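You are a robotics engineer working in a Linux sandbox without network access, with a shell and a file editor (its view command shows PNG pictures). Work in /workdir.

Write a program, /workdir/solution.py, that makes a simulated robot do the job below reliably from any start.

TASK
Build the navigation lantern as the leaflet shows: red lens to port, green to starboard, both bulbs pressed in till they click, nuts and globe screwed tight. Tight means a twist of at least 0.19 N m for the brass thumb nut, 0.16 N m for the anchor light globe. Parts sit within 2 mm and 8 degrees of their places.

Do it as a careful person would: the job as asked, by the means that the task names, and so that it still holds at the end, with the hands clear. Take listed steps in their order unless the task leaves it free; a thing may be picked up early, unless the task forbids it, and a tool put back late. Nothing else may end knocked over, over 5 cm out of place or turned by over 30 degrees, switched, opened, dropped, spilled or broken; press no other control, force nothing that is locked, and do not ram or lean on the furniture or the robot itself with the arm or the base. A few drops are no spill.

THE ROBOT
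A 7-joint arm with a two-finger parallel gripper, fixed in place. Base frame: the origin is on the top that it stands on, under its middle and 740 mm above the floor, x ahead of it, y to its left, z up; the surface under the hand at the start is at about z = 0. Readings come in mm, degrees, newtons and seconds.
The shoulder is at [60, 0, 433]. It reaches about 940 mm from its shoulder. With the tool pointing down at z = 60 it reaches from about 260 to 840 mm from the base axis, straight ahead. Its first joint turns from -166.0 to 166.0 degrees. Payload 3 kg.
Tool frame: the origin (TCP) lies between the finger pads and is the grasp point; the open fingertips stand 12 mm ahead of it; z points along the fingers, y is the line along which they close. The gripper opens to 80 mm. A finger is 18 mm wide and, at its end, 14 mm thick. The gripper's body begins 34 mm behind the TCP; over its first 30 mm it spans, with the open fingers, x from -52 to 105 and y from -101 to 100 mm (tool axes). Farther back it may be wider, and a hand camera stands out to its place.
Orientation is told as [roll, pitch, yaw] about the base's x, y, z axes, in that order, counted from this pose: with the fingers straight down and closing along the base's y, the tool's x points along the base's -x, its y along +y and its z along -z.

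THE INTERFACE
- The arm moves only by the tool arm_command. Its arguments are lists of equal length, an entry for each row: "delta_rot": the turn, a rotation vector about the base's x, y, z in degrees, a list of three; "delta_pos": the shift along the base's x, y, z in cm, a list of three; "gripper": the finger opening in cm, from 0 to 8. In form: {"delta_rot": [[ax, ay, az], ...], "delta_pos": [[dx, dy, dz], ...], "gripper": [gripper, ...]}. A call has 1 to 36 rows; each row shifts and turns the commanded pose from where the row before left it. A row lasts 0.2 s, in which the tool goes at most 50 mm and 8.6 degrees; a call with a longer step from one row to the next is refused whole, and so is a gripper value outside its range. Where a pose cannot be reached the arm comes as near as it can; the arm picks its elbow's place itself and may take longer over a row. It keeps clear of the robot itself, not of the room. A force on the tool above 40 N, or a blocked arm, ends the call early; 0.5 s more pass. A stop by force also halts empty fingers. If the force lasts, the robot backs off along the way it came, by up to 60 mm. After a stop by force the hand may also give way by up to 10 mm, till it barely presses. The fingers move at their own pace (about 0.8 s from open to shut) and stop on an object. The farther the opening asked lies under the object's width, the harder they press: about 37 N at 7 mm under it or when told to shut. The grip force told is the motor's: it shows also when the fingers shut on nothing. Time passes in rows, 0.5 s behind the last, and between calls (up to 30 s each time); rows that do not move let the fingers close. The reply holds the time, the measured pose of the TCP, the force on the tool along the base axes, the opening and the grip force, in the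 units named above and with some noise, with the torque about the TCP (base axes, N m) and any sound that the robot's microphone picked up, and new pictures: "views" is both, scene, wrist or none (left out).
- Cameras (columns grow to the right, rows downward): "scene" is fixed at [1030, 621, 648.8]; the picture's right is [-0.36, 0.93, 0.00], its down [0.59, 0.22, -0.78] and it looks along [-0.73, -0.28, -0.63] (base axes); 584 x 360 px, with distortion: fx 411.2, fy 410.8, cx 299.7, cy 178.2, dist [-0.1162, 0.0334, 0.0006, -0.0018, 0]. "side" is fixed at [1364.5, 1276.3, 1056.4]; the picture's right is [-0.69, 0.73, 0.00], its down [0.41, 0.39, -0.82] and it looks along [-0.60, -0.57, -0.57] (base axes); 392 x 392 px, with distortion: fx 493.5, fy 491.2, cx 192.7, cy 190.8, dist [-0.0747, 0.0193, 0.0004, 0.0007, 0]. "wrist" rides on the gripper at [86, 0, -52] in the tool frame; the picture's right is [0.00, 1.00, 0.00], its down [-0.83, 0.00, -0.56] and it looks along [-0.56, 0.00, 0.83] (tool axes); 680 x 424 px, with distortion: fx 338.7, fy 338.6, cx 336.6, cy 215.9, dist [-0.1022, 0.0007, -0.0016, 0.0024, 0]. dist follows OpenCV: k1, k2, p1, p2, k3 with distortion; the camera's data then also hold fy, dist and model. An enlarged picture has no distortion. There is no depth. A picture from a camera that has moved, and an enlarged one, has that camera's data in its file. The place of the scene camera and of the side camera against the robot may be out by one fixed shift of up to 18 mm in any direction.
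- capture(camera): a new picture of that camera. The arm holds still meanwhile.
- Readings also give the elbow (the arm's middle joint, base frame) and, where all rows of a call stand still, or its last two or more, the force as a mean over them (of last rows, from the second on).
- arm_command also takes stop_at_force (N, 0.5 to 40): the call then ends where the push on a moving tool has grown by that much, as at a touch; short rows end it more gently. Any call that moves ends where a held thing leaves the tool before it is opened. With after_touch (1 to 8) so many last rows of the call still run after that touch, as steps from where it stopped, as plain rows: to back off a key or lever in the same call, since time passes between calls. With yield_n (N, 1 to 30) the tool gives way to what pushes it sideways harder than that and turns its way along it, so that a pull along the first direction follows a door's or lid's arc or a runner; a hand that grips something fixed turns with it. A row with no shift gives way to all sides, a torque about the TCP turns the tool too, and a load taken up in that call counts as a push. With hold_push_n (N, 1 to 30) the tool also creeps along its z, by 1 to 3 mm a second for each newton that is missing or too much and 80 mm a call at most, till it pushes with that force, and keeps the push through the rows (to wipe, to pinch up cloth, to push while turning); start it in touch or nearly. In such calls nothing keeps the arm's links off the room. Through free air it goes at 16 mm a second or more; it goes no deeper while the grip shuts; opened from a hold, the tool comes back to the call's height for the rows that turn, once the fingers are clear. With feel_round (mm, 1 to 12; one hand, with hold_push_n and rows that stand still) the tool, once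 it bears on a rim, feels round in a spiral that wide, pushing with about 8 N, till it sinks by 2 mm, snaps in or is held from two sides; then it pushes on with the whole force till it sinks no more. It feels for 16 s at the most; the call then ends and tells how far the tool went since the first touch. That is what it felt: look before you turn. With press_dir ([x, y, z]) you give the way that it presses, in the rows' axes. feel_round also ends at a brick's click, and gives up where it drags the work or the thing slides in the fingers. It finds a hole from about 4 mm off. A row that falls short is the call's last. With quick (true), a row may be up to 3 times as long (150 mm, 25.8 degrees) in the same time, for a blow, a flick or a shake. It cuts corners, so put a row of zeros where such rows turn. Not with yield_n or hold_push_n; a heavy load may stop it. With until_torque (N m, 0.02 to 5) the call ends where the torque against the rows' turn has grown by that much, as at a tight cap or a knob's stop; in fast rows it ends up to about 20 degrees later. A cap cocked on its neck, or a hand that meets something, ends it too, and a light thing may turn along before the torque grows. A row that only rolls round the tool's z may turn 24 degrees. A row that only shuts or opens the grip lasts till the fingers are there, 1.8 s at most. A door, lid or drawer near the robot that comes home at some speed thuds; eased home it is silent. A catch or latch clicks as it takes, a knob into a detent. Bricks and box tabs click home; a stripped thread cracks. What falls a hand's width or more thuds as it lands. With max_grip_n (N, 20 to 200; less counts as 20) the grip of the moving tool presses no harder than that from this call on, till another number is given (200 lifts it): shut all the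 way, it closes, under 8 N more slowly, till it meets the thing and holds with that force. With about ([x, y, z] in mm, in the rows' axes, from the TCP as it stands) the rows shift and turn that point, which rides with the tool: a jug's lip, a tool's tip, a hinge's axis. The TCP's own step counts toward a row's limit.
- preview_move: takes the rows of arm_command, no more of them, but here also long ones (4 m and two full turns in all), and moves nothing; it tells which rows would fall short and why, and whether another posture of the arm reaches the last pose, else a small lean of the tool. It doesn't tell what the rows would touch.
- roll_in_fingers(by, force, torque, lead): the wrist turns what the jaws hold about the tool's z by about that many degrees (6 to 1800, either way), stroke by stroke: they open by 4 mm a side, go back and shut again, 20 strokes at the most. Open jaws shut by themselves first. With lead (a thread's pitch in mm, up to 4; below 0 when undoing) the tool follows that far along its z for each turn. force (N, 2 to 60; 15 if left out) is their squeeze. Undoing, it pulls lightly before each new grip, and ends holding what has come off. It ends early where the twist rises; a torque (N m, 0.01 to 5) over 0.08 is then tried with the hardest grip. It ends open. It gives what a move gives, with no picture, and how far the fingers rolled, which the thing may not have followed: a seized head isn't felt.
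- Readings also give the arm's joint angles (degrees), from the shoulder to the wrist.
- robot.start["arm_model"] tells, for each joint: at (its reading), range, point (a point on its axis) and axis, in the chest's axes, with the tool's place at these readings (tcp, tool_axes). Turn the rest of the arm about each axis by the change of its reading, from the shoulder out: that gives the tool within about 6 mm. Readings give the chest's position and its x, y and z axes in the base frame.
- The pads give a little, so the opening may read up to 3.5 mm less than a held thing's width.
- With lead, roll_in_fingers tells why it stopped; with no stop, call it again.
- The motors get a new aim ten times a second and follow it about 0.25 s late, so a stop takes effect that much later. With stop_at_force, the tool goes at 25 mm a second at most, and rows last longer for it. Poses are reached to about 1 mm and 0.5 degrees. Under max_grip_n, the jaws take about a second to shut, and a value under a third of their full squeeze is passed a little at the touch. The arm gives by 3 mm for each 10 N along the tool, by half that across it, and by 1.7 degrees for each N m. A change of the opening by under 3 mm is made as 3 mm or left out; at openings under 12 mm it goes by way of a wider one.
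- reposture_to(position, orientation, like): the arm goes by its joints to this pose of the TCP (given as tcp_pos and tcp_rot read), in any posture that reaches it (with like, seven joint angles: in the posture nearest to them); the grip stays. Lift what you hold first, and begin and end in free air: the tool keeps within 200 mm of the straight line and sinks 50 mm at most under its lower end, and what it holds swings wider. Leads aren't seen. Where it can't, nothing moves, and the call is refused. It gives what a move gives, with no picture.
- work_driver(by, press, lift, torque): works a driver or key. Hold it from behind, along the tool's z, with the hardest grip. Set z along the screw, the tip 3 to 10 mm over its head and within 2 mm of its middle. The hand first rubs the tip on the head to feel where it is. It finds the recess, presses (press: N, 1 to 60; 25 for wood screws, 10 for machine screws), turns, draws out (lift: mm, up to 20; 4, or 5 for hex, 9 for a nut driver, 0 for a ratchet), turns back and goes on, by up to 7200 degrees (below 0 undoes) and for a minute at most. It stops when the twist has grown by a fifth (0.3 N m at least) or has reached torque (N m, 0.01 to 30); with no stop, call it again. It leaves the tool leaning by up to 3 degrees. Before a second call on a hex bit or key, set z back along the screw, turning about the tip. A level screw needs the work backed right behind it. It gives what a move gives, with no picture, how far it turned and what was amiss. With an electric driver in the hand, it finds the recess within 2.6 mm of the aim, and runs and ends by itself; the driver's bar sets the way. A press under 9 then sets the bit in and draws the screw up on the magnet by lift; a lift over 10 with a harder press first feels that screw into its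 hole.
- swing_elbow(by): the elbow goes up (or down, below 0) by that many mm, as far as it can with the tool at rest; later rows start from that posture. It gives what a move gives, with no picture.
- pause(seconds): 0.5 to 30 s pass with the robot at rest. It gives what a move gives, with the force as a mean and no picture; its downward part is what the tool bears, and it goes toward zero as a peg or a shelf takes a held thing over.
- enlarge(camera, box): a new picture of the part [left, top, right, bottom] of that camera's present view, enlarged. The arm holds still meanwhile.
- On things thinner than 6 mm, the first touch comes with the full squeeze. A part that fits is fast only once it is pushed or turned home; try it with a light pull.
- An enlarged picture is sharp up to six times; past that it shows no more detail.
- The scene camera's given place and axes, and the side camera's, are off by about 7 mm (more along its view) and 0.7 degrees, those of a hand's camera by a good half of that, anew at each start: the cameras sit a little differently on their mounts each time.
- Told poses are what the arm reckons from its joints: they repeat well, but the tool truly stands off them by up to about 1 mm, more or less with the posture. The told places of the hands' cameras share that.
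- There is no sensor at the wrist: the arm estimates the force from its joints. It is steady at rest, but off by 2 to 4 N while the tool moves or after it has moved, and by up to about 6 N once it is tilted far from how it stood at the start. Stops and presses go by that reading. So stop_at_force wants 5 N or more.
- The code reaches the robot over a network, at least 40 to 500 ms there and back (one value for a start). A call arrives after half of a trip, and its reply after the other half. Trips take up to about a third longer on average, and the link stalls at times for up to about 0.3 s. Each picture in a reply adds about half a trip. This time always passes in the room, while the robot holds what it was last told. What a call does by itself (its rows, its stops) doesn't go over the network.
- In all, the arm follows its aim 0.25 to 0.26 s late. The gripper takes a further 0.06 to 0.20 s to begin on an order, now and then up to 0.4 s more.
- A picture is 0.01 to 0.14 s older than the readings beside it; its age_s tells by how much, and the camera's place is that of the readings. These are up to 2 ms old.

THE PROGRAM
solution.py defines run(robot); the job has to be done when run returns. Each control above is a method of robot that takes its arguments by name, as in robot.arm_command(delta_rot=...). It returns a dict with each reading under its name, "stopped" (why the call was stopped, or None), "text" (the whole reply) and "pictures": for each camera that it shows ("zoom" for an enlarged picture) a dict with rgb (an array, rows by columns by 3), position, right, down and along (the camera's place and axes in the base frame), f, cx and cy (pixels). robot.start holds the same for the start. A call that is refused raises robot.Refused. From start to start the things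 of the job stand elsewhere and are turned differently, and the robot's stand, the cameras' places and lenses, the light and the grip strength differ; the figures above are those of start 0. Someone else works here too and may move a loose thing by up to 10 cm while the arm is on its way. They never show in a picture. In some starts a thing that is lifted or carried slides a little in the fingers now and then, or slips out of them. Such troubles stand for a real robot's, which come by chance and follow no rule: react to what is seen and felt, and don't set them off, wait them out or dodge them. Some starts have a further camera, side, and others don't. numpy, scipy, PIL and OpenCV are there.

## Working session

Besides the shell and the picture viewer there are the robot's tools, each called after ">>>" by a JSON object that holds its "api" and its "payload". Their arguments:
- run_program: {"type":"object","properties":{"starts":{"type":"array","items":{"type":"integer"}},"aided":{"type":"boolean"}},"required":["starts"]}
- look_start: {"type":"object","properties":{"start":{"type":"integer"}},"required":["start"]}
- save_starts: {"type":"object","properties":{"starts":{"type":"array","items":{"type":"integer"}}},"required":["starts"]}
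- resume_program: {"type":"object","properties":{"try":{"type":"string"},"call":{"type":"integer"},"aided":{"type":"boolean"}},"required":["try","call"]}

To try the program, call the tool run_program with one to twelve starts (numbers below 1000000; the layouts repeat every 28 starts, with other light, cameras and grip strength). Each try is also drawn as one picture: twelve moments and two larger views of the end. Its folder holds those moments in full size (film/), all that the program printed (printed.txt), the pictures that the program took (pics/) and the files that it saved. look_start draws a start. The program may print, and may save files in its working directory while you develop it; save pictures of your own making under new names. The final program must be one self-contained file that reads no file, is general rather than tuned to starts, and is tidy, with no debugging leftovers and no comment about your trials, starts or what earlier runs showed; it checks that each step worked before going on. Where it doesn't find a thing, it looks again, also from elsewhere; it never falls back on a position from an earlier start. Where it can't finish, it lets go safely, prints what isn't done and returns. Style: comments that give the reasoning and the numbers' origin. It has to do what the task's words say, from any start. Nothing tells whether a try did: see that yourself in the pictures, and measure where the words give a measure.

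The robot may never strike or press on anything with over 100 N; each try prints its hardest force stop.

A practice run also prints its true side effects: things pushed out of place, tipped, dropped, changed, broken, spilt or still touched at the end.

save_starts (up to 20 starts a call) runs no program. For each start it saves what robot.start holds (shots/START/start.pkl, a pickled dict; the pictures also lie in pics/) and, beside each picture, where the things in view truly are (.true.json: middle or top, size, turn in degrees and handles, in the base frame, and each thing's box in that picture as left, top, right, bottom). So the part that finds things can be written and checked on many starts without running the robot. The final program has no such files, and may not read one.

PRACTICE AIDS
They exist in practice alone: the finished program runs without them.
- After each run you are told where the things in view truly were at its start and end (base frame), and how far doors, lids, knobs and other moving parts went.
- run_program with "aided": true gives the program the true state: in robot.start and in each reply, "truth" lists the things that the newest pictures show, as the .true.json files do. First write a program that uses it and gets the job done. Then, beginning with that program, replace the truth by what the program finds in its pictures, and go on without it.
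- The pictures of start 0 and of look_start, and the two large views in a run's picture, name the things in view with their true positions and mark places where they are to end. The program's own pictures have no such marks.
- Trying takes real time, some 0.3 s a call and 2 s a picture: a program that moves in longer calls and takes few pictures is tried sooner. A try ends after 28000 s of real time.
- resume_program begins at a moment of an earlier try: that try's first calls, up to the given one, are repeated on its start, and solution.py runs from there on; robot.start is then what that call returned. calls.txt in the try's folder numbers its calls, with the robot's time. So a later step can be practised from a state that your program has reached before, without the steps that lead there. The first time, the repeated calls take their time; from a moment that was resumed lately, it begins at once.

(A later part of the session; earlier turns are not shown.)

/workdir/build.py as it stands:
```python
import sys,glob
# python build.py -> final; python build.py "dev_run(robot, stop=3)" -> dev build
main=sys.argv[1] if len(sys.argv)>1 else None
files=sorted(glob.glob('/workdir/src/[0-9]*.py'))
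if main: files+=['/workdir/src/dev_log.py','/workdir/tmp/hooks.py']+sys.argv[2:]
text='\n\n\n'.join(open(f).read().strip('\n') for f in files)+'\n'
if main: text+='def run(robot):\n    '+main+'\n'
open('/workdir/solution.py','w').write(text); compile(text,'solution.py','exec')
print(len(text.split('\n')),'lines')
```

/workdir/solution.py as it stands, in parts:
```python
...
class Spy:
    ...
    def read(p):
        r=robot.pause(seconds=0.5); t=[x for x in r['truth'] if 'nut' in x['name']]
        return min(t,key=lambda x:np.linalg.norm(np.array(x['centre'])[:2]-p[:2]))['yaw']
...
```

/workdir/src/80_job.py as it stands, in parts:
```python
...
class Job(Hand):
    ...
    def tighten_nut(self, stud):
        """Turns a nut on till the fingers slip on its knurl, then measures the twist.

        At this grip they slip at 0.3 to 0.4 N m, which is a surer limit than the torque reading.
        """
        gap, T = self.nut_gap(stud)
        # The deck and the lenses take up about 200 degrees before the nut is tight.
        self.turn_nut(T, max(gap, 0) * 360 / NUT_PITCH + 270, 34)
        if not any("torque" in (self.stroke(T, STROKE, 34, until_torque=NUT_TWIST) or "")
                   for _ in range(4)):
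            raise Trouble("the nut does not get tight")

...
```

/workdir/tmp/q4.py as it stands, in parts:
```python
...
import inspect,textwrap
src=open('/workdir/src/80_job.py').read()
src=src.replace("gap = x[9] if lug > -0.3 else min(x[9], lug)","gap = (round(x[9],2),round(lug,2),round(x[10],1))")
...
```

```bash
cd /workdir; python - <<'E'
p='src/80_job.py'; s=open(p).read()
a="""        At this grip they slip at 0.3 to 0.4 N m, which is a surer limit than the torque reading.
"""
b="""        At a radius of 12 mm, a squeeze of 23 to 34 N slips at 0.25 to 0.4 N m, which is a surer
        limit than the torque reading.
"""
assert a in s; open(p,'w').write(s.replace(a,b))
E
python build.py; awk 'length>100' solution.py | wc -l; grep -n -i -E "trial|start [0-9]|earlier|debug|truth|pickle|open\(|TODO|run [0-9]|practice" solution.py; cat src/10_geom.py src/20_fit.py | head -420
```

```text
2505 lines
0
1727:            for earlier in [p.scan for p in former if p.scan
1729:                then = earlier.match(kind, T, 3)
1731:                    both = self.lay(kind, T, [scan.view, earlier.view], blockers)
1842:            earlier = [[view for there, far, view in visits
1845:            k = np.argmin([len(views) // place[2] for views, place in zip(earlier, places)])
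1847:            view = self.look_at(place, distance, ground, unlike=earlier[k], radius=part and 100)
"""Builds the navigation lantern in the order of its leaflet.

All parts are found by their colours in pictures from the hand's camera, and then measured by
laying the edges of their known shapes on those of the pictures. A part that lies where, or how,
it can't be taken for its place is first set down otherwise. Each part is looked at in the fingers
and again in its place; the bulbs have to click, and the nuts and the globe to resist the twist.
A step that fails is cleared up after and begun again.

Lengths are in millimetres, angles in degrees and forces in newtons.
"""

import copy
import itertools
from collections import namedtuple

import cv2
import numpy as np
from scipy.ndimage import gaussian_filter1d
from scipy.spatial.transform import Rotation

# ---------------------------------------------------------------------------------------------
# Poses (4 x 4 matrices) and shapes
# ---------------------------------------------------------------------------------------------

X, Y, Z = np.eye(3)
FINGERS_DOWN = np.diag([-1.0, 1.0, -1.0])


def unit(v):
    v = np.asarray(v, float)
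    return v / np.maximum(np.linalg.norm(v, axis=-1, keepdims=True), 1e-12)


def turn(axis, degrees=1.0):
    return Rotation.from_rotvec(np.radians(np.asarray(axis, float) * degrees)).as_matrix()


def rotvec(R):
    return np.degrees(Rotation.from_matrix(R[:3, :3]).as_rotvec())


def pose(p=(0, 0, 0), R=None):
    T = np.eye(4)
    T[:3, 3] = p
    if R is not None:
        T[:3, :3] = R
    return T


def inv(T):
    return pose(-T[:3, :3].T @ T[:3, 3], T[:3, :3].T)


def carry(T, points):
    return np.asarray(points, float) @ T[:3, :3].T + T[:3, 3]


def shifted(T, by):
    return pose(T[:3, 3] + by, T[:3, :3])


def twist(v):
    """A small motion: three shifts in mm, then three turns in degrees."""
    return pose(v[:3], turn(v[3:]))


def untwist(T):
    return np.r_[T[:3, 3], rotvec(T)]


def apart(A, B, point=(0, 0, 0)):
    """How far two poses carry a point apart, and by how many degrees they differ."""
    return np.linalg.norm(carry(A, point) - carry(B, point)), np.linalg.norm(rotvec(inv(A) @ B))


def near(A, B, mm, degrees, point=(0, 0, 0)):
    return np.less(apart(A, B, point), (mm, degrees)).all()


def angle(a, b):
    return np.degrees(np.arccos(np.clip(np.dot(unit(a), unit(b)), -1, 1)))


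def heading(v):
    return np.degrees(np.arctan2(v[1], v[0]))


def wrap(degrees):
    return (degrees + 180) % 360 - 180


def prism(outline, z0, z1):
    """The faces of an upright prism on a convex, anticlockwise outline."""
    low = [(x, y, z0) for x, y in outline]
    high = [(x, y, z1) for x, y in outline]
    sides = [[low[i - 1], low[i], high[i], high[i - 1]] for i in range(len(low))]
    return [np.array(f, float) for f in sides + [high, low[::-1]]]


def block(x0, x1, y0, y1, z0, z1):
    return prism([(x0, y0), (x1, y0), (x1, y1), (x0, y1)], z0, z1)


def lathe(profile, span=360.0, n=32):
    """The faces made by turning a closed, anticlockwise (radius, height) profile about z."""
    a = np.radians(np.linspace(-span / 2, span / 2, n + 1))
    rings = [np.c_[r * np.cos(a), r * np.sin(a), np.full(n + 1, z)] for r, z in profile]
    faces = []
    for k in range(len(profile)):
        u, v = rings[k - 1], rings[k]
        if profile[k - 1][0] == 0 and profile[k][0] == 0:
            continue
        if profile[k - 1][0] == 0:
            faces.append(v[:0:-1])
        elif profile[k][0] == 0:
            faces.append(u[:-1])
        else:
            faces += [np.array([u[i], u[i + 1], v[i + 1], v[i]]) for i in range(n)]
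    if span < 360:
        faces += [np.array([r[0] for r in rings]), np.array([r[-1] for r in rings[::-1]])]
    return faces


def moved(faces, T):
    return [carry(T, f) for f in faces]


class Shape:
    """A solid of convex faces, with the edges that a camera could see of it."""

    def __init__(self, faces):
        self.faces = faces
        self.normals = unit([np.cross(f, np.roll(f, -1, 0)).sum(0) for f in faces])
        self.triangles = np.array([f[[0, i, i + 1]] for f in faces for i in range(1, len(f) - 1)])
        self.corners = np.unique(np.round(np.vstack(faces), 4), axis=0)
        self.middle = (self.corners.min(0) + self.corners.max(0)) / 2
        self.radius = np.linalg.norm(self.corners - self.middle, axis=1).max()
        waiting, edges = {}, []
        for k, f in enumerate(faces):
            keys = [tuple(np.round(p, 3) + 0.0) for p in f]
            for i in range(len(f)):
                other = waiting.pop((keys[i], keys[i - 1]), None)
                if other is None:
                    waiting[keys[i - 1], keys[i]] = k
                else:
                    edges.append((f[i - 1], f[i], self.normals[k], self.normals[other]))
        self.start, self.end, self.left, self.right = np.array(edges).transpose(1, 0, 2)
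        self.crease = (self.left * self.right).sum(1) < np.cos(np.radians(40))

    def surface(self, step):
        """Points about step apart on the faces, corners and edges among them."""
        rings = []
        for f in self.faces:
            middle, run = f.mean(0), np.roll(f, -1, 0) - f
            inward = np.linalg.norm(np.cross(unit(run), f - middle), axis=1).min()
            outline = np.vstack([np.linspace(p, p + d, int(np.linalg.norm(d) / step) + 2)
                                 for p, d in zip(f, run)])
            rings += [middle + s * (outline - middle) for s in np.arange(1, 0, -step / inward)]
        points = np.vstack([self.corners] + rings)
        first = np.unique(np.round(points / step * 1.5), axis=0, return_index=True)[1]
        return points[first].astype(np.float32)


# ---------------------------------------------------------------------------------------------
# Fitting shapes to the edges in pictures
# ---------------------------------------------------------------------------------------------

class View:
    """A picture, and the pose of the camera that took it."""

    def __init__(self, picture, width=80.0):
        self.rgb = np.ascontiguousarray(picture["rgb"][..., :3])
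        self.size = np.array(self.rgb.shape[1::-1])
        self.f = np.array([picture["f"], picture.get("fy", picture["f"])])
        self.centre = np.array([picture["cx"], picture["cy"]])
        self.dist = np.array(picture.get("dist", np.zeros(5)), float)
        axes = np.c_[picture["right"], picture["down"], picture["along"]]
        self.told = pose(picture["position"], Rotation.from_matrix(axes).as_matrix())
        self.camera = self.told
        self.tool, self.width = None, width
        self.smooth = cv2.GaussianBlur(self.rgb.astype(np.float32), (0, 0), 0.7)

    def pixels(self, q):
        """Where points in the camera's frame fall in the picture (OpenCV's lens model)."""
        x, y = (q[..., i] / np.maximum(q[..., 2], 1.0) for i in (0, 1))
        if self.dist.any():
            k1, k2, p1, p2, k3 = self.dist[:5]
            r2 = np.minimum(x * x + y * y, 2.5)
            k = 1 + r2 * (k1 + r2 * (k2 + r2 * k3))
            x, y = (x * k + 2 * p1 * x * y + p2 * (r2 + 2 * x * x),
                    y * k + 2 * p2 * x * y + p1 * (r2 + 2 * y * y))
        return np.stack([x, y], -1) * self.f + self.centre

    def nearer(self, T, shape, by):
        """A shape's pose moved toward the camera. Glare and blur make a shape look larger or
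        smaller, and so nearer or farther, than it is: a fit leaves that to an unknown of its own.
        """
        return shifted(T, by * unit(self.camera[:3, 3] - carry(T, shape.middle)))

    def within(self, uv, border=0.0):
        return ((uv >= border) & (uv <= self.size - 1 - border)).all(-1)

    def sample(self, uv, image=None):
        uv = np.asarray(uv, np.float32)
        return cv2.remap(self.smooth if image is None else image, uv[..., 0], uv[..., 1],
                         cv2.INTER_LINEAR, borderMode=cv2.BORDER_REPLICATE)

    def mask(self, shape, T):
        """The pixels that a shape at pose T covers, in a picture without distortion."""
        out = np.zeros(self.rgb.shape[:2], np.uint8)
        for q in moved(shape.faces, inv(self.camera) @ T):
            ahead = q[:, 2] - 10
            if ahead.min() < 0:
                # Cut the face off just in front of the camera.
                kept = []
                for i in range(len(q)):
                    if ahead[i - 1] * ahead[i] < 0:
                        kept.append(q[i] + (q[i - 1] - q[i]) * ahead[i] / (ahead[i] - ahead[i - 1]))
                    if ahead[i] >= 0:
                        kept.append(q[i])
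                q = np.array(kept)
            if len(q):
                cv2.fillConvexPoly(out, np.round(self.pixels(q) * 8).astype(np.int32), 1, shift=3)
        return out


def covered(points, triangles, gap=0.6):
    """Which points (camera frame) have a triangle more than gap mm in front of them."""
    a, b, c = triangles.transpose(1, 0, 2)
    n = np.cross(b - a, c - a)
    level = (n * a).sum(1)
    a, b, c, n, level = (v[level < 0] for v in (a, b, c, n, level))
    d = unit(points)
    hit = (d @ np.cross(a, b).T <= 0) & (d @ np.cross(b, c).T <= 0) & (d @ np.cross(c, a).T <= 0)
    reach = level / np.minimum(d @ n.T, -1e-9)
    return (hit & (reach < np.linalg.norm(points, axis=1)[:, None] - gap)).any(1)


def visible_edges(view, shape, T, blockers=(), count=260):
    """Points along the edges in sight of a shape at pose T in the camera's frame.

    Gives them in the shape's frame, with the edge's direction and whether it is the outline.
    """
    eye = inv(T)[:3, 3]
    left = ((eye - shape.start) * shape.left).sum(1) > 0
    right = ((eye - shape.start) * shape.right).sum(1) > 0
    rim = left != right
    k = np.flatnonzero(rim | (left & right & shape.crease))
    start, run = shape.start[k], shape.end[k] - shape.start[k]
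    length = np.linalg.norm(np.cross(run, unit(start - eye)), axis=1)
    ends = np.cumsum(length)
    at = (np.arange(2 * count) + 0.5) / (2 * count) * ends[-1]
    j = np.searchsorted(ends, at)
    points = start[j] + run[j] * (1 - (ends[j] - at) / length[j])[:, None]
    along = unit(run[j]) * np.where(left[k[j]], 1, -1)[:, None]
    q = carry(T, points)
    keep = view.within(view.pixels(q), 4) & (q[:, 2] > 20)
    own = carry(T, shape.triangles)
    keep[keep] = ~covered(q[keep], own)
    here = carry(T, shape.middle)
    for other, U in blockers:
        there = carry(U, other.middle)
        aside = np.linalg.norm(there - here * np.clip(there @ here / (here @ here), 0, 1))
        if aside < shape.radius + other.radius:
            keep[keep] = ~covered(q[keep], carry(U, other.triangles), 0.0)
    points, along, q, rim = points[keep], along[keep], q[keep], rim[k[j]][keep]
    outward = unit(np.cross(q, along @ T[:3, :3].T))
    rim[rim] = ~covered((q + 0.3 * outward)[rim], own, -1e4)
    return points, along, rim


def edge_candidates(view, uv, normal, reach, keep=4):
    """The strongest colour steps within reach pixels across an edge: offsets and strengths."""
    s = np.arange(-np.ceil(reach) - 2, np.ceil(reach) + 2.1, 0.5)
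    line = uv[:, None] + s[None, :, None] * normal[:, None]
    side = 1.5 * normal[:, None, ::-1] * (1, -1)
    colour = (view.sample(line - side) + view.sample(line) + view.sample(line + side)) / 3
    rise = colour[:, 4:] - colour[:, :-4]
    step = np.linalg.norm(rise, axis=2)
    before, here, after = step[:, :-2], step[:, 1:-1], step[:, 2:]
    # A step counts for more in the dark, where the same shapes differ by fewer grey levels.
    strength = np.linalg.norm(11 * rise / np.sqrt(colour[:, 2:-2] + 12), axis=2)[:, 1:-1]
    peak = np.where((here > before) & (here >= after) & view.within(line[:, 3:-3], 1), strength, 0)
    offset = s[3:-3] + 0.25 * (before - after) / np.minimum(before - 2 * here + after, -1e-6)
    best = np.argsort(-peak, axis=1)[:, :keep]
    return np.take_along_axis(offset, best, 1), np.take_along_axis(peak, best, 1)


class Sighting:
    """One shape in one view; place(x) is its pose in the camera's frame for the unknowns x.

    support is the share of its outline that the view bears out; inner edges weigh less in a fit.
    """

    def __init__(self, view, shape, place, blockers=(), inner=0.4, count=260):
        self.view, self.shape, self.place = view, shape, place
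        self.blockers, self.inner, self.count = blockers, inner, count
        self.support = self.seen = 0.0

    def match(self, x, reach):
        view, T = self.view, self.place(x)
        self.points, along, self.rim = visible_edges(view, self.shape, T, self.blockers, self.count)
        self.seen = len(self.points)
        if self.seen:
            self.uv = view.pixels(carry(T, self.points))
            ahead = view.pixels(carry(T, self.points + 0.05 * along)) - self.uv
            self.normal = unit(ahead)[:, ::-1] * (-1, 1)
            self.scale = view.f[0] / np.median(carry(T, self.points)[:, 2])
            self.offsets, steps = edge_candidates(view, self.uv, self.normal,
                                                  max(3.0, reach * self.scale))
            # Soft shadows and grain give steps under about 5; a real edge gives 15 and more.
            self.worth = steps ** 3 / (steps ** 3 + 11.0 ** 3) * (0.7 + 0.3 * np.tanh(steps / 60))

    def moved_by(self, x):
        uv = self.view.pixels(carry(self.place(x), self.points))
        return ((uv - self.uv) * self.normal).sum(1)

    def backed(self, offsets, which):
        """The share of these edge points that have a step within half a millimetre."""
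        near = np.abs(self.offsets - offsets[:, None]) < max(1.5, 0.45 * self.scale)
        backed = (self.worth * near).max(1) > 0.3
        return backed[which].mean() if which.any() else backed.mean()

    def inside(self):
        """The share of the edges within the outline that the view bears out, with no fitting."""
        self.match(None, 1)
        return self.backed(np.zeros(self.seen), ~self.rim) if self.seen else 0

    def equations(self, x, blur):
        """Weighted rows that pull each edge point toward the steps near it."""
        here = self.moved_by(x)
        sigma = max(0.8, blur * self.scale)
        miss = self.offsets - here[:, None]
        weight = self.worth * np.exp(-0.5 * (miss / sigma) ** 2)
        best = weight.argmax(1)[:, None]
        miss, weight = (np.take_along_axis(v, best, 1)[:, 0] for v in (miss, weight))
        self.support = self.backed(here, self.rim)
        # Neighbouring points err together, so a whole outline counts as about 60 readings.
        weight = weight * np.where(self.rim, 1.0, self.inner) * 60 / self.count
        J = np.array([self.moved_by(x + 0.01 * e) - here for e in np.eye(len(x))]).T / 0.01
        w = np.sqrt(weight) / max(0.4, 0.5 * sigma)
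        return J * w[:, None], miss * w


def settle(sightings, spread, reach=3.0, x=None, prior=None):
    """Finds the unknowns x that lay the shapes' edges on those of the pictures.

    spread is how far each unknown may be from zero, reach how far (mm) the edges may be off at
    first. The search narrows step by step. prior(x) gives further misses, in standard deviations.
    """
    spread = np.asarray(spread, float)
    x = np.zeros(len(spread)) if x is None else np.array(x, float)
    blur = reach / 2
    while True:
        for s in sightings:
            s.match(x, 2.5 * blur)
        for _ in range(3):
            rows = [s.equations(x, blur) for s in sightings if s.seen]
            rows.append((np.diag(1 / spread), -x / spread))
            if prior is not None:
                here = prior(x)
                J = np.array([prior(x + 0.01 * e) - here for e in np.eye(len(x))]).T / 0.01
                rows.append((J, -here))
            J, miss = np.vstack([r[0] for r in rows]), np.concatenate([r[1] for r in rows])
            x = x + np.linalg.lstsq(J, miss, rcond=None)[0]
        if blur < 0.16:
            return x
        blur *= 0.6
```

```bash
cd /workdir; cat src/70_hand.py src/90_run.py
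```

```text
# ---------------------------------------------------------------------------------------------
# Taking parts, carrying them and putting them in
# ---------------------------------------------------------------------------------------------

GRIP = 30  # N: enough to push a part home, and short of the full squeeze
TOUCH = 8  # N: twice what the force reading errs while the arm moves


class Hand(Bench):
    """Moves parts. held is the part in the fingers, with its pose in the tool's frame as last
    seen; gripped is that pose as it was taken, or where it has slid to since; unsquared is what
    it would be if the pads had not turned the part. fresh is the part that has been left on the
    lantern in the present step.

    A planner takes the ground, a kind, its pose and the possible picks, and gives a carry or None.
    """

    def __init__(self, robot):
        super().__init__(robot)
        self.held = self.gripped = self.unsquared = self.fresh = None
        self.held_width = 0.0

    def toward(self, seats):
        return lambda ground, kind, T, picks: choose_carry(self.chain, ground, self.foot, kind, T,
                                                           seats, picks)

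    def away_from(self, point, distance):
        def planner(ground, kind, T, picks):
            spots, cost = free_spots(self.chain, ground, self.foot, carry(T, kind.shape.middle))
            cost = cost + 10 * (np.linalg.norm((spots - point)[:, :2], axis=1) < distance)
            return next((option for rest in kind.firm for option in
                         set_downs(self.chain, ground, kind, picks, rest, spots, cost)), None)
        return planner

    def anyhow(self, ground, kind, T, picks):
        spots = free_spots(self.chain, ground, self.foot, carry(T, kind.shape.middle))
        return next(iter(tumbles(self.chain, ground, kind, picks[0], *spots)), None)

    def plan(self, part, planner, without=()):
        """A carry for a loose part, by a square grasp if there is one, and not one that failed."""
        ground = self.ground([part, *without])
        for awkward in (False, True):
            picks = [p for p in list_picks(self.chain, ground, part.kind, part.T, awkward)
                     if not any(near(part.T @ p.reach, T, 8, 10) for T in self.failed)]
            plan = picks and planner(ground, part.kind, part.T, picks)
            if plan:
                return plan
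        return None

    def rise(self, by=HOVER):
        """Goes straight up, or as far as the arm can."""
        arm = self.arm
        if not (arm.along(column(self.chain, arm.aim, arm.joints)[0][:int(by / 15) + 1], 20)
                or arm.short):
            raise Trouble(f"stopped on the way up: {arm.stopped}")

    def sink(self, T, q, slow, force=TOUCH):
        """Comes straight down to T, slowly for the last few mm; False if it touched on the way."""
        arm = self.arm
        way = [U for U in column(self.chain, T, q)[0][:0:-1]
               if T[2, 3] + slow < U[2, 3] < arm.aim[2, 3] - 5]
        # The arm stops a quarter of a second late: at 1.5 mm a row that adds only 6 N.
        poses = arm.legs([arm.aim, *way, raised(T, slow)], 5) + arm.between(raised(T, slow), T, 1.5)
        return arm.follow(poses, stop_at_force=force)

    def approach(self, part, planner, plan):
        """Brings the hand over a part and looks again; gives the part and the carry for it."""
        kind = part.kind
        for _ in range(4):
            self.failed.append(part.T @ plan.reach)
            self.travel(*above(self.chain, self.failed[-1], plan.pick_q, HOVER), self.ground())
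            self.failed.pop()
            self.open_wide()
            former, self.lost = part, part.middle()
            found = self.notice(self.look(around(former.middle(), kind.shape.radius + 25)), former)
            if former in self.loose:
                return former, plan
            found = [p for p in found if p.kind is kind]
            if not found:
                break
            part = min(found, key=lambda p: np.linalg.norm(p.middle() - former.middle()))
            if kind.turned:
                part.T = part.T @ pose(R=turn(Z, heading((inv(part.T) @ former.T)[:3, 0])))
            if near(part.T, former.T, 3, 6, kind.shape.middle):
                return part, plan
            part.T = kind.levelled(part.T)
            plan = self.plan(part, planner)
            if plan is None:
                break
        raise Trouble(f"the {kind.name} is no longer as it was seen")

    def grasp(self, part, plan):
        """Comes down on a part from above, and shuts the fingers on it."""
        arm, reach = self.arm, part.T @ plan.reach
        arm.grip(plan.opening)
        self.sink(raised(reach, -1.5 * plan.touch), plan.pick_q, 6 if plan.touch else 1)
        if arm.tool[2, 3] - reach[2, 3] > 3 or arm.short:
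            raise Trouble(f"the hand was stopped on its way down to the {part.kind.name}")
        arm.grip(0, max_grip_n=GRIP)
        if abs(arm.width - plan.width) > 3:
            arm.grip(plan.opening)
            raise Trouble(f"the fingers did not shut on the {part.kind.name}")
        # The pads centre the part and square it, but along them it stays where it stood.
        missed = untwist(inv(reach) @ arm.tool) * (1, 0, 1, 0, 1, 0)
        self.gripped, self.held_width = inv(plan.grasp @ twist(missed)), arm.width
        self.held, self.unsquared = Part(part.kind, self.gripped), inv(arm.tool) @ part.T

    def take(self, part, planner, plan):
        """Grips a loose part and lifts it; gives the carry."""
        part, plan = self.approach(part, planner, plan)
        self.failed.append(part.T @ plan.reach)
        self.grasp(part, plan)
        self.failed.pop()
        self.loose.remove(part)
        self.lost = None
        if part.perched and self.is_fast():
            self.let_go()
            self.mounted.append(part)
            self.fresh = part
            raise Trouble(f"the {part.kind.name} is on its thread already")
        self.rise()
        return plan

    def holding(self):
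        return self.held is not None and self.arm.width > max(2, 0.6 * self.held_width)

    def load(self):
        """The held part as something that hides what lies behind it."""
        return [(self.held.kind.shape, self.arm.tool @ self.held.T)]

    def is_fast(self):
        """Pulls lightly at the held part: True if it has caught on a thread.

        6 mm pull with 20 N; at 32 N the whole lantern would come along.
        """
        self.arm.line(raised(self.arm.tool, 6), 2)
        fast = self.arm.force[2] < -10
        if fast:
            self.arm.line(self.arm.tool)
        return fast

    def still_held(self):
        if not self.holding():
            raise Trouble(f"the {self.held.kind.name} has left the fingers")

    def inspect(self):
        """Measures how the held part sits in the fingers."""
        self.still_held()
        shape = self.held.kind.shape
        view = self.look(around(carry(self.arm.tool @ self.held.T, shape.middle), shape.radius + 5))

        def fit(start, spread, reach):
            sighting = self.sighting(view, shape, lambda x: view.nearer(
                view.tool @ twist(x[:6]) @ start, shape, x[6]), self.lantern())
            x = settle([sighting], spread, reach)
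            outline = sighting.rim.sum()
            return twist(x[:6]) @ start, sighting.support * min(1, outline / 40), outline

        # One picture tells little of depth, so the part is taken to be within about half a
        # millimetre of where it was gripped, unless it is clearly seen to have slid or swung.
        T, support, outline = fit(self.gripped, [0.7, 0.7, 0.4, 0.5, 1, 1.5, 1.5], 3)
        if outline < 35:
            return  # it is hidden, as a screen may be behind the large bulb
        if support < 0.8 or not near(T, self.gripped, 1.8, 2.5, shape.middle):
            down = -view.tool[2, :3] * (1, 0, 1)
            starts = [pose(down * by, turn(Y, swing)) @ self.gripped for by in (0, 4, 8)
                      for swing in range(-24, 25, 12)] + [self.unsquared]
            fits = [fit(start, [2, 0.7, 3, 1, 5, 3, 1], 4)
                    for start in [self.gripped] + (starts if support < 0.8 else [])]
            # Of fits that are about as good, the one that asks for the least swing is likeliest.
            slid = max(fits, key=lambda f: f[1] + 0.12 * (f is fits[0])
                       - apart(f[0], self.gripped)[1] / 400)
            if slid[1] > np.clip(support + 0.1, 0.6, max(0.7, support - 0.05)):
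                T, support, _ = slid
                self.gripped = T
        if support > 0.55:
            self.held.T = T

    def replan(self, planner):
        """A carry for the held part as it sits in the fingers now."""
        kind, grasp = self.held.kind, inv(self.held.T)
        final = kind.fits(grasp, self.held_width)
        pick = Carry(0, grasp, grasp, 0, self.held_width, False, self.arm.joints, final)
        state = self.ground(), kind, self.arm.aim @ self.held.T, [pick]
        plan = planner(*state) or self.away_from(self.foot[:3, 3], 0)(*state) or self.anyhow(*state)
        if plan is None:
            raise Trouble(f"no place to put the {kind.name} down")
        return plan

    def bring(self, planner, plan):
        """Carries the held part over its target; gives the carry as it stands by then."""
        kind, ground = self.held.kind, self.ground()
        self.inspect()
        for _ in range(4):
            if plan is None or not near(inv(plan.grasp), self.held.T, 4, 6):
                plan = self.replan(planner)
            # Its lower end stays 14 mm over all that is near its way down.
            cloud = carry(plan.target, kind.cloud)
            rise = ground.height(cloud, 14).max() + 14 - cloud[:, 2].min()
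            self.travel(*above(self.chain, plan.put, plan.put_q, max(rise, 30)), ground,
                        carry(self.held.T, kind.cloud[::4]))
            self.inspect()
            if near(inv(plan.grasp), self.held.T, 4, 6):
                return plan
        raise Trouble(f"the {kind.name} keeps sliding in the fingers")

    def let_go(self):
        self.arm.grip(release_for(self.held_width))
        self.held = None

    def set_down(self, plan, early=5):
        """Lowers the held part till it touches the board, at most so many mm sooner than it
        should, and leaves it there.
        """
        arm, kind = self.arm, self.held.kind
        upright = plan.target[2, 2] > 0.9
        tool = plan.target @ inv(self.held.T) if upright else raised(plan.put, -2 * TIP_GAP)
        self.sink(raised(tool, -4), plan.put_q, 9, 6)
        self.still_held()
        if arm.tool[2, 3] - tool[2, 3] > early:
            raise Trouble(f"the {kind.name} met something above the board")
        self.let_go()
        self.loose.append(Part(kind, plan.target))
        self.rise()

    def move(self, part, *planners):
        """Takes a part and sets it down as the first planner says that has a way; False if none."""
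        for planner in planners:
            plan = self.plan(part, planner)
            if plan:
                self.set_down(self.bring(planner, self.take(part, planner, plan)))
                return True
        return False

    def dislodge(self, part):
        """Moves a part from its spot in any way that the hand can: at worst, by a drag."""
        if self.move(part, self.away_from(part.middle(), 100), self.anyhow):
            return
        arm = self.arm
        way = choose_drag(self.chain, self.ground([part]), self.foot, part.kind, part.T)
        if way is None:
            self.failed.append(pose(part.middle()))
            raise Trouble(f"the hand can't get at the {part.kind.name}")
        T, q, shift = way
        arm.grip(0)
        self.travel(*above(self.chain, T, q, HOVER), self.ground())
        self.sink(raised(T, -4), q, 8, 6)
        # 2 mm under the touch, the arm presses with 7 N.
        down = raised(arm.aim, -2)
        arm.follow(arm.legs([arm.aim, down, shifted(down, shift)], 2), stop_at_force=15)
        part.T = shifted(part.T, (arm.tool - down)[:3, 3] * (1, 1, 0))
        self.rise()

    def make_room(self, part, planner):
        """Sets aside the neighbour that keeps the hand from a part, the tallest first; if there is
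        none such, the part itself.
        """
        others = [p for p in self.loose if 0 < np.linalg.norm(p.middle() - part.middle()) < 230]
        others.sort(key=lambda p: -p.middle()[2])
        if self.plan(part, planner, others):
            others.sort(key=lambda p: not self.plan(part, planner, [p]))
            if any(self.move(p, self.away_from(part.middle(), 230)) for p in others):
                return
        self.dislodge(part)

    def fetch(self, kind, seats):
        """Brings a part of this kind over one of the seats, held so that it can go in."""
        planner = self.toward(seats)
        for _ in range(9):
            part = self.find(kind)
            if part.perched:
                self.dislodge(part)
                continue
            if kind in LENSES:
                self.tell_top(part)
            plan = self.plan(part, planner)
            if plan is None:
                self.make_room(part, planner)
                continue
            plan = self.bring(planner, self.take(part, planner, plan))
            if plan.final:
                return plan
            self.set_down(plan)
        raise Trouble(f"the {kind.name} never came to stand where it can be taken")

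    def steer(self, T):
        """Comes down to T till the arm reads it within 0.3 mm sideways; gives the aim's offset.

        The joints stick a little, and come to rest otherwise after each small move up and down.
        """
        arm, offset = self.arm, np.zeros(3)
        for _ in range(4):
            miss = (arm.tool - T)[:3, 3] * (1, 1, 0)
            if np.linalg.norm(miss) < 0.3:
                break
            offset -= 0.5 * miss
            arm.follow([shifted(T, offset + 4 * Z), shifted(T, offset + 2 * Z), shifted(T, offset)])
        return offset

    def lower(self, tool, entry, home, feel):
        """Comes down toward a pose, feeling round where it meets the rim; True if it got in."""
        arm, felt = self.arm, not feel
        over = raised(tool, entry + 3)
        if arm.line(over, 5, stop_at_force=TOUCH):
            arm.line(shifted(tool, self.steer(over) - 3 * Z), 1.5, stop_at_force=TOUCH)
        for _ in range(3):
            self.still_held()
            height = arm.tool[2, 3] - tool[2, 3]
            if height < home and felt or height > entry + 4:
                break
            arm.follow([arm.aim] * 2, hold_push_n=TOUCH, feel_round=2.5)
            felt = felt or "sank" in (arm.stopped or "")
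            if arm.tool[2, 3] - tool[2, 3] > max(home, height - 1.5):
                break
        return felt and arm.tool[2, 3] - tool[2, 3] < home

    def put_in(self, plan, entry, home, feel=False):
        """Lowers the held part into its seat; gives the tool's pose for the part fully home.

        The part meets the seat's rim entry mm above that pose, and is in when under home mm.
        With feel, it has to be felt held from the sides as well.
        """
        arm, kind, top, aside = self.arm, self.held.kind, self.arm.aim[2, 3], np.zeros(3)
        bottom = kind.shape.corners[kind.shape.corners[:, 2] < 0.1]
        for _ in range(5):
            foot = self.foot_in(self.look(), self.load())
            seat = foot @ inv(self.foot) @ plan.target
            tool = shifted(seat @ inv(self.held.T), aside)
            arm.line(raised(tool, top - tool[2, 3]))
            got_in = self.lower(tool, entry, home, feel)
            # With one end on the rim a part swings in the fingers and the hand sinks all the same.
            self.inspect()
            T = arm.tool @ self.held.T
            if got_in and carry(inv(seat) @ T, bottom)[:, 2].max() < home + 1.5:
                return raised(arm.tool, (seat - T)[2, 3])
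            # It leans away from the end that is caught, and that is the way it has to go.
            lean = T[:3, 2] * (1, 1, 0)
            aside += 0.7 * unit(lean) * (np.linalg.norm(lean) > 0.03)
            if self.is_fast():
                return arm.tool
            arm.line(raised(arm.aim, top - arm.aim[2, 3]), 10)
            self.inspect()
        self.foot_has_moved(self.load())
        raise Trouble(f"the {kind.name} does not go into its place")

    def recover(self):
        """After a trouble: frees the hand, and sets down what it still holds."""
        arm = self.arm
        if self.held and not self.holding():
            self.held, self.lost = None, np.r_[arm.tool[:2, 3], 20]
        if not self.held and arm.opening == 0:
            arm.grip(release_for(arm.width))
        if arm.aim[2, 3] < STUD_TOP + HOVER:
            self.rise()
        if self.held:
            self.notice(self.look(), hiding=self.load())
            aside = self.away_from(arm.tool[:3, 3], 50)
            # The spot has just been seen bare, so an early touch means that it hangs lower.
            self.set_down(self.bring(aside, None), early=30)

    def withdraw(self):
        self.recover()
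        self.rise(150)
def run(robot):
    job = Job(robot)
    steps = list(job.steps())
    while steps and job.attempt(*steps[0][1:]):
        print("Done:", steps.pop(0)[0])
    if steps:
        print("Not done:", "; ".join(step[0] for step in steps))
    job.attempt(job.withdraw)
```

```bash
cd /workdir; rm -rf src_bak15; cp -r src src_bak15; cp solution.py tmp/final_v15.py; md5sum solution.py; tail -12 solution.py
```

```text
ef53a9b697b30a97e27c1c990aba1456  solution.py
        yield "press the small bulb in", self.press_in, SMALL_BULB, pose([0, 0, DECK_TOP])
        yield "screw the globe on", self.put_globe


def run(robot):
    job = Job(robot)
    steps = list(job.steps())
    while steps and job.attempt(*steps[0][1:]):
        print("Done:", steps.pop(0)[0])
    if steps:
        print("Not done:", "; ".join(step[0] for step in steps))
    job.attempt(job.withdraw)
```

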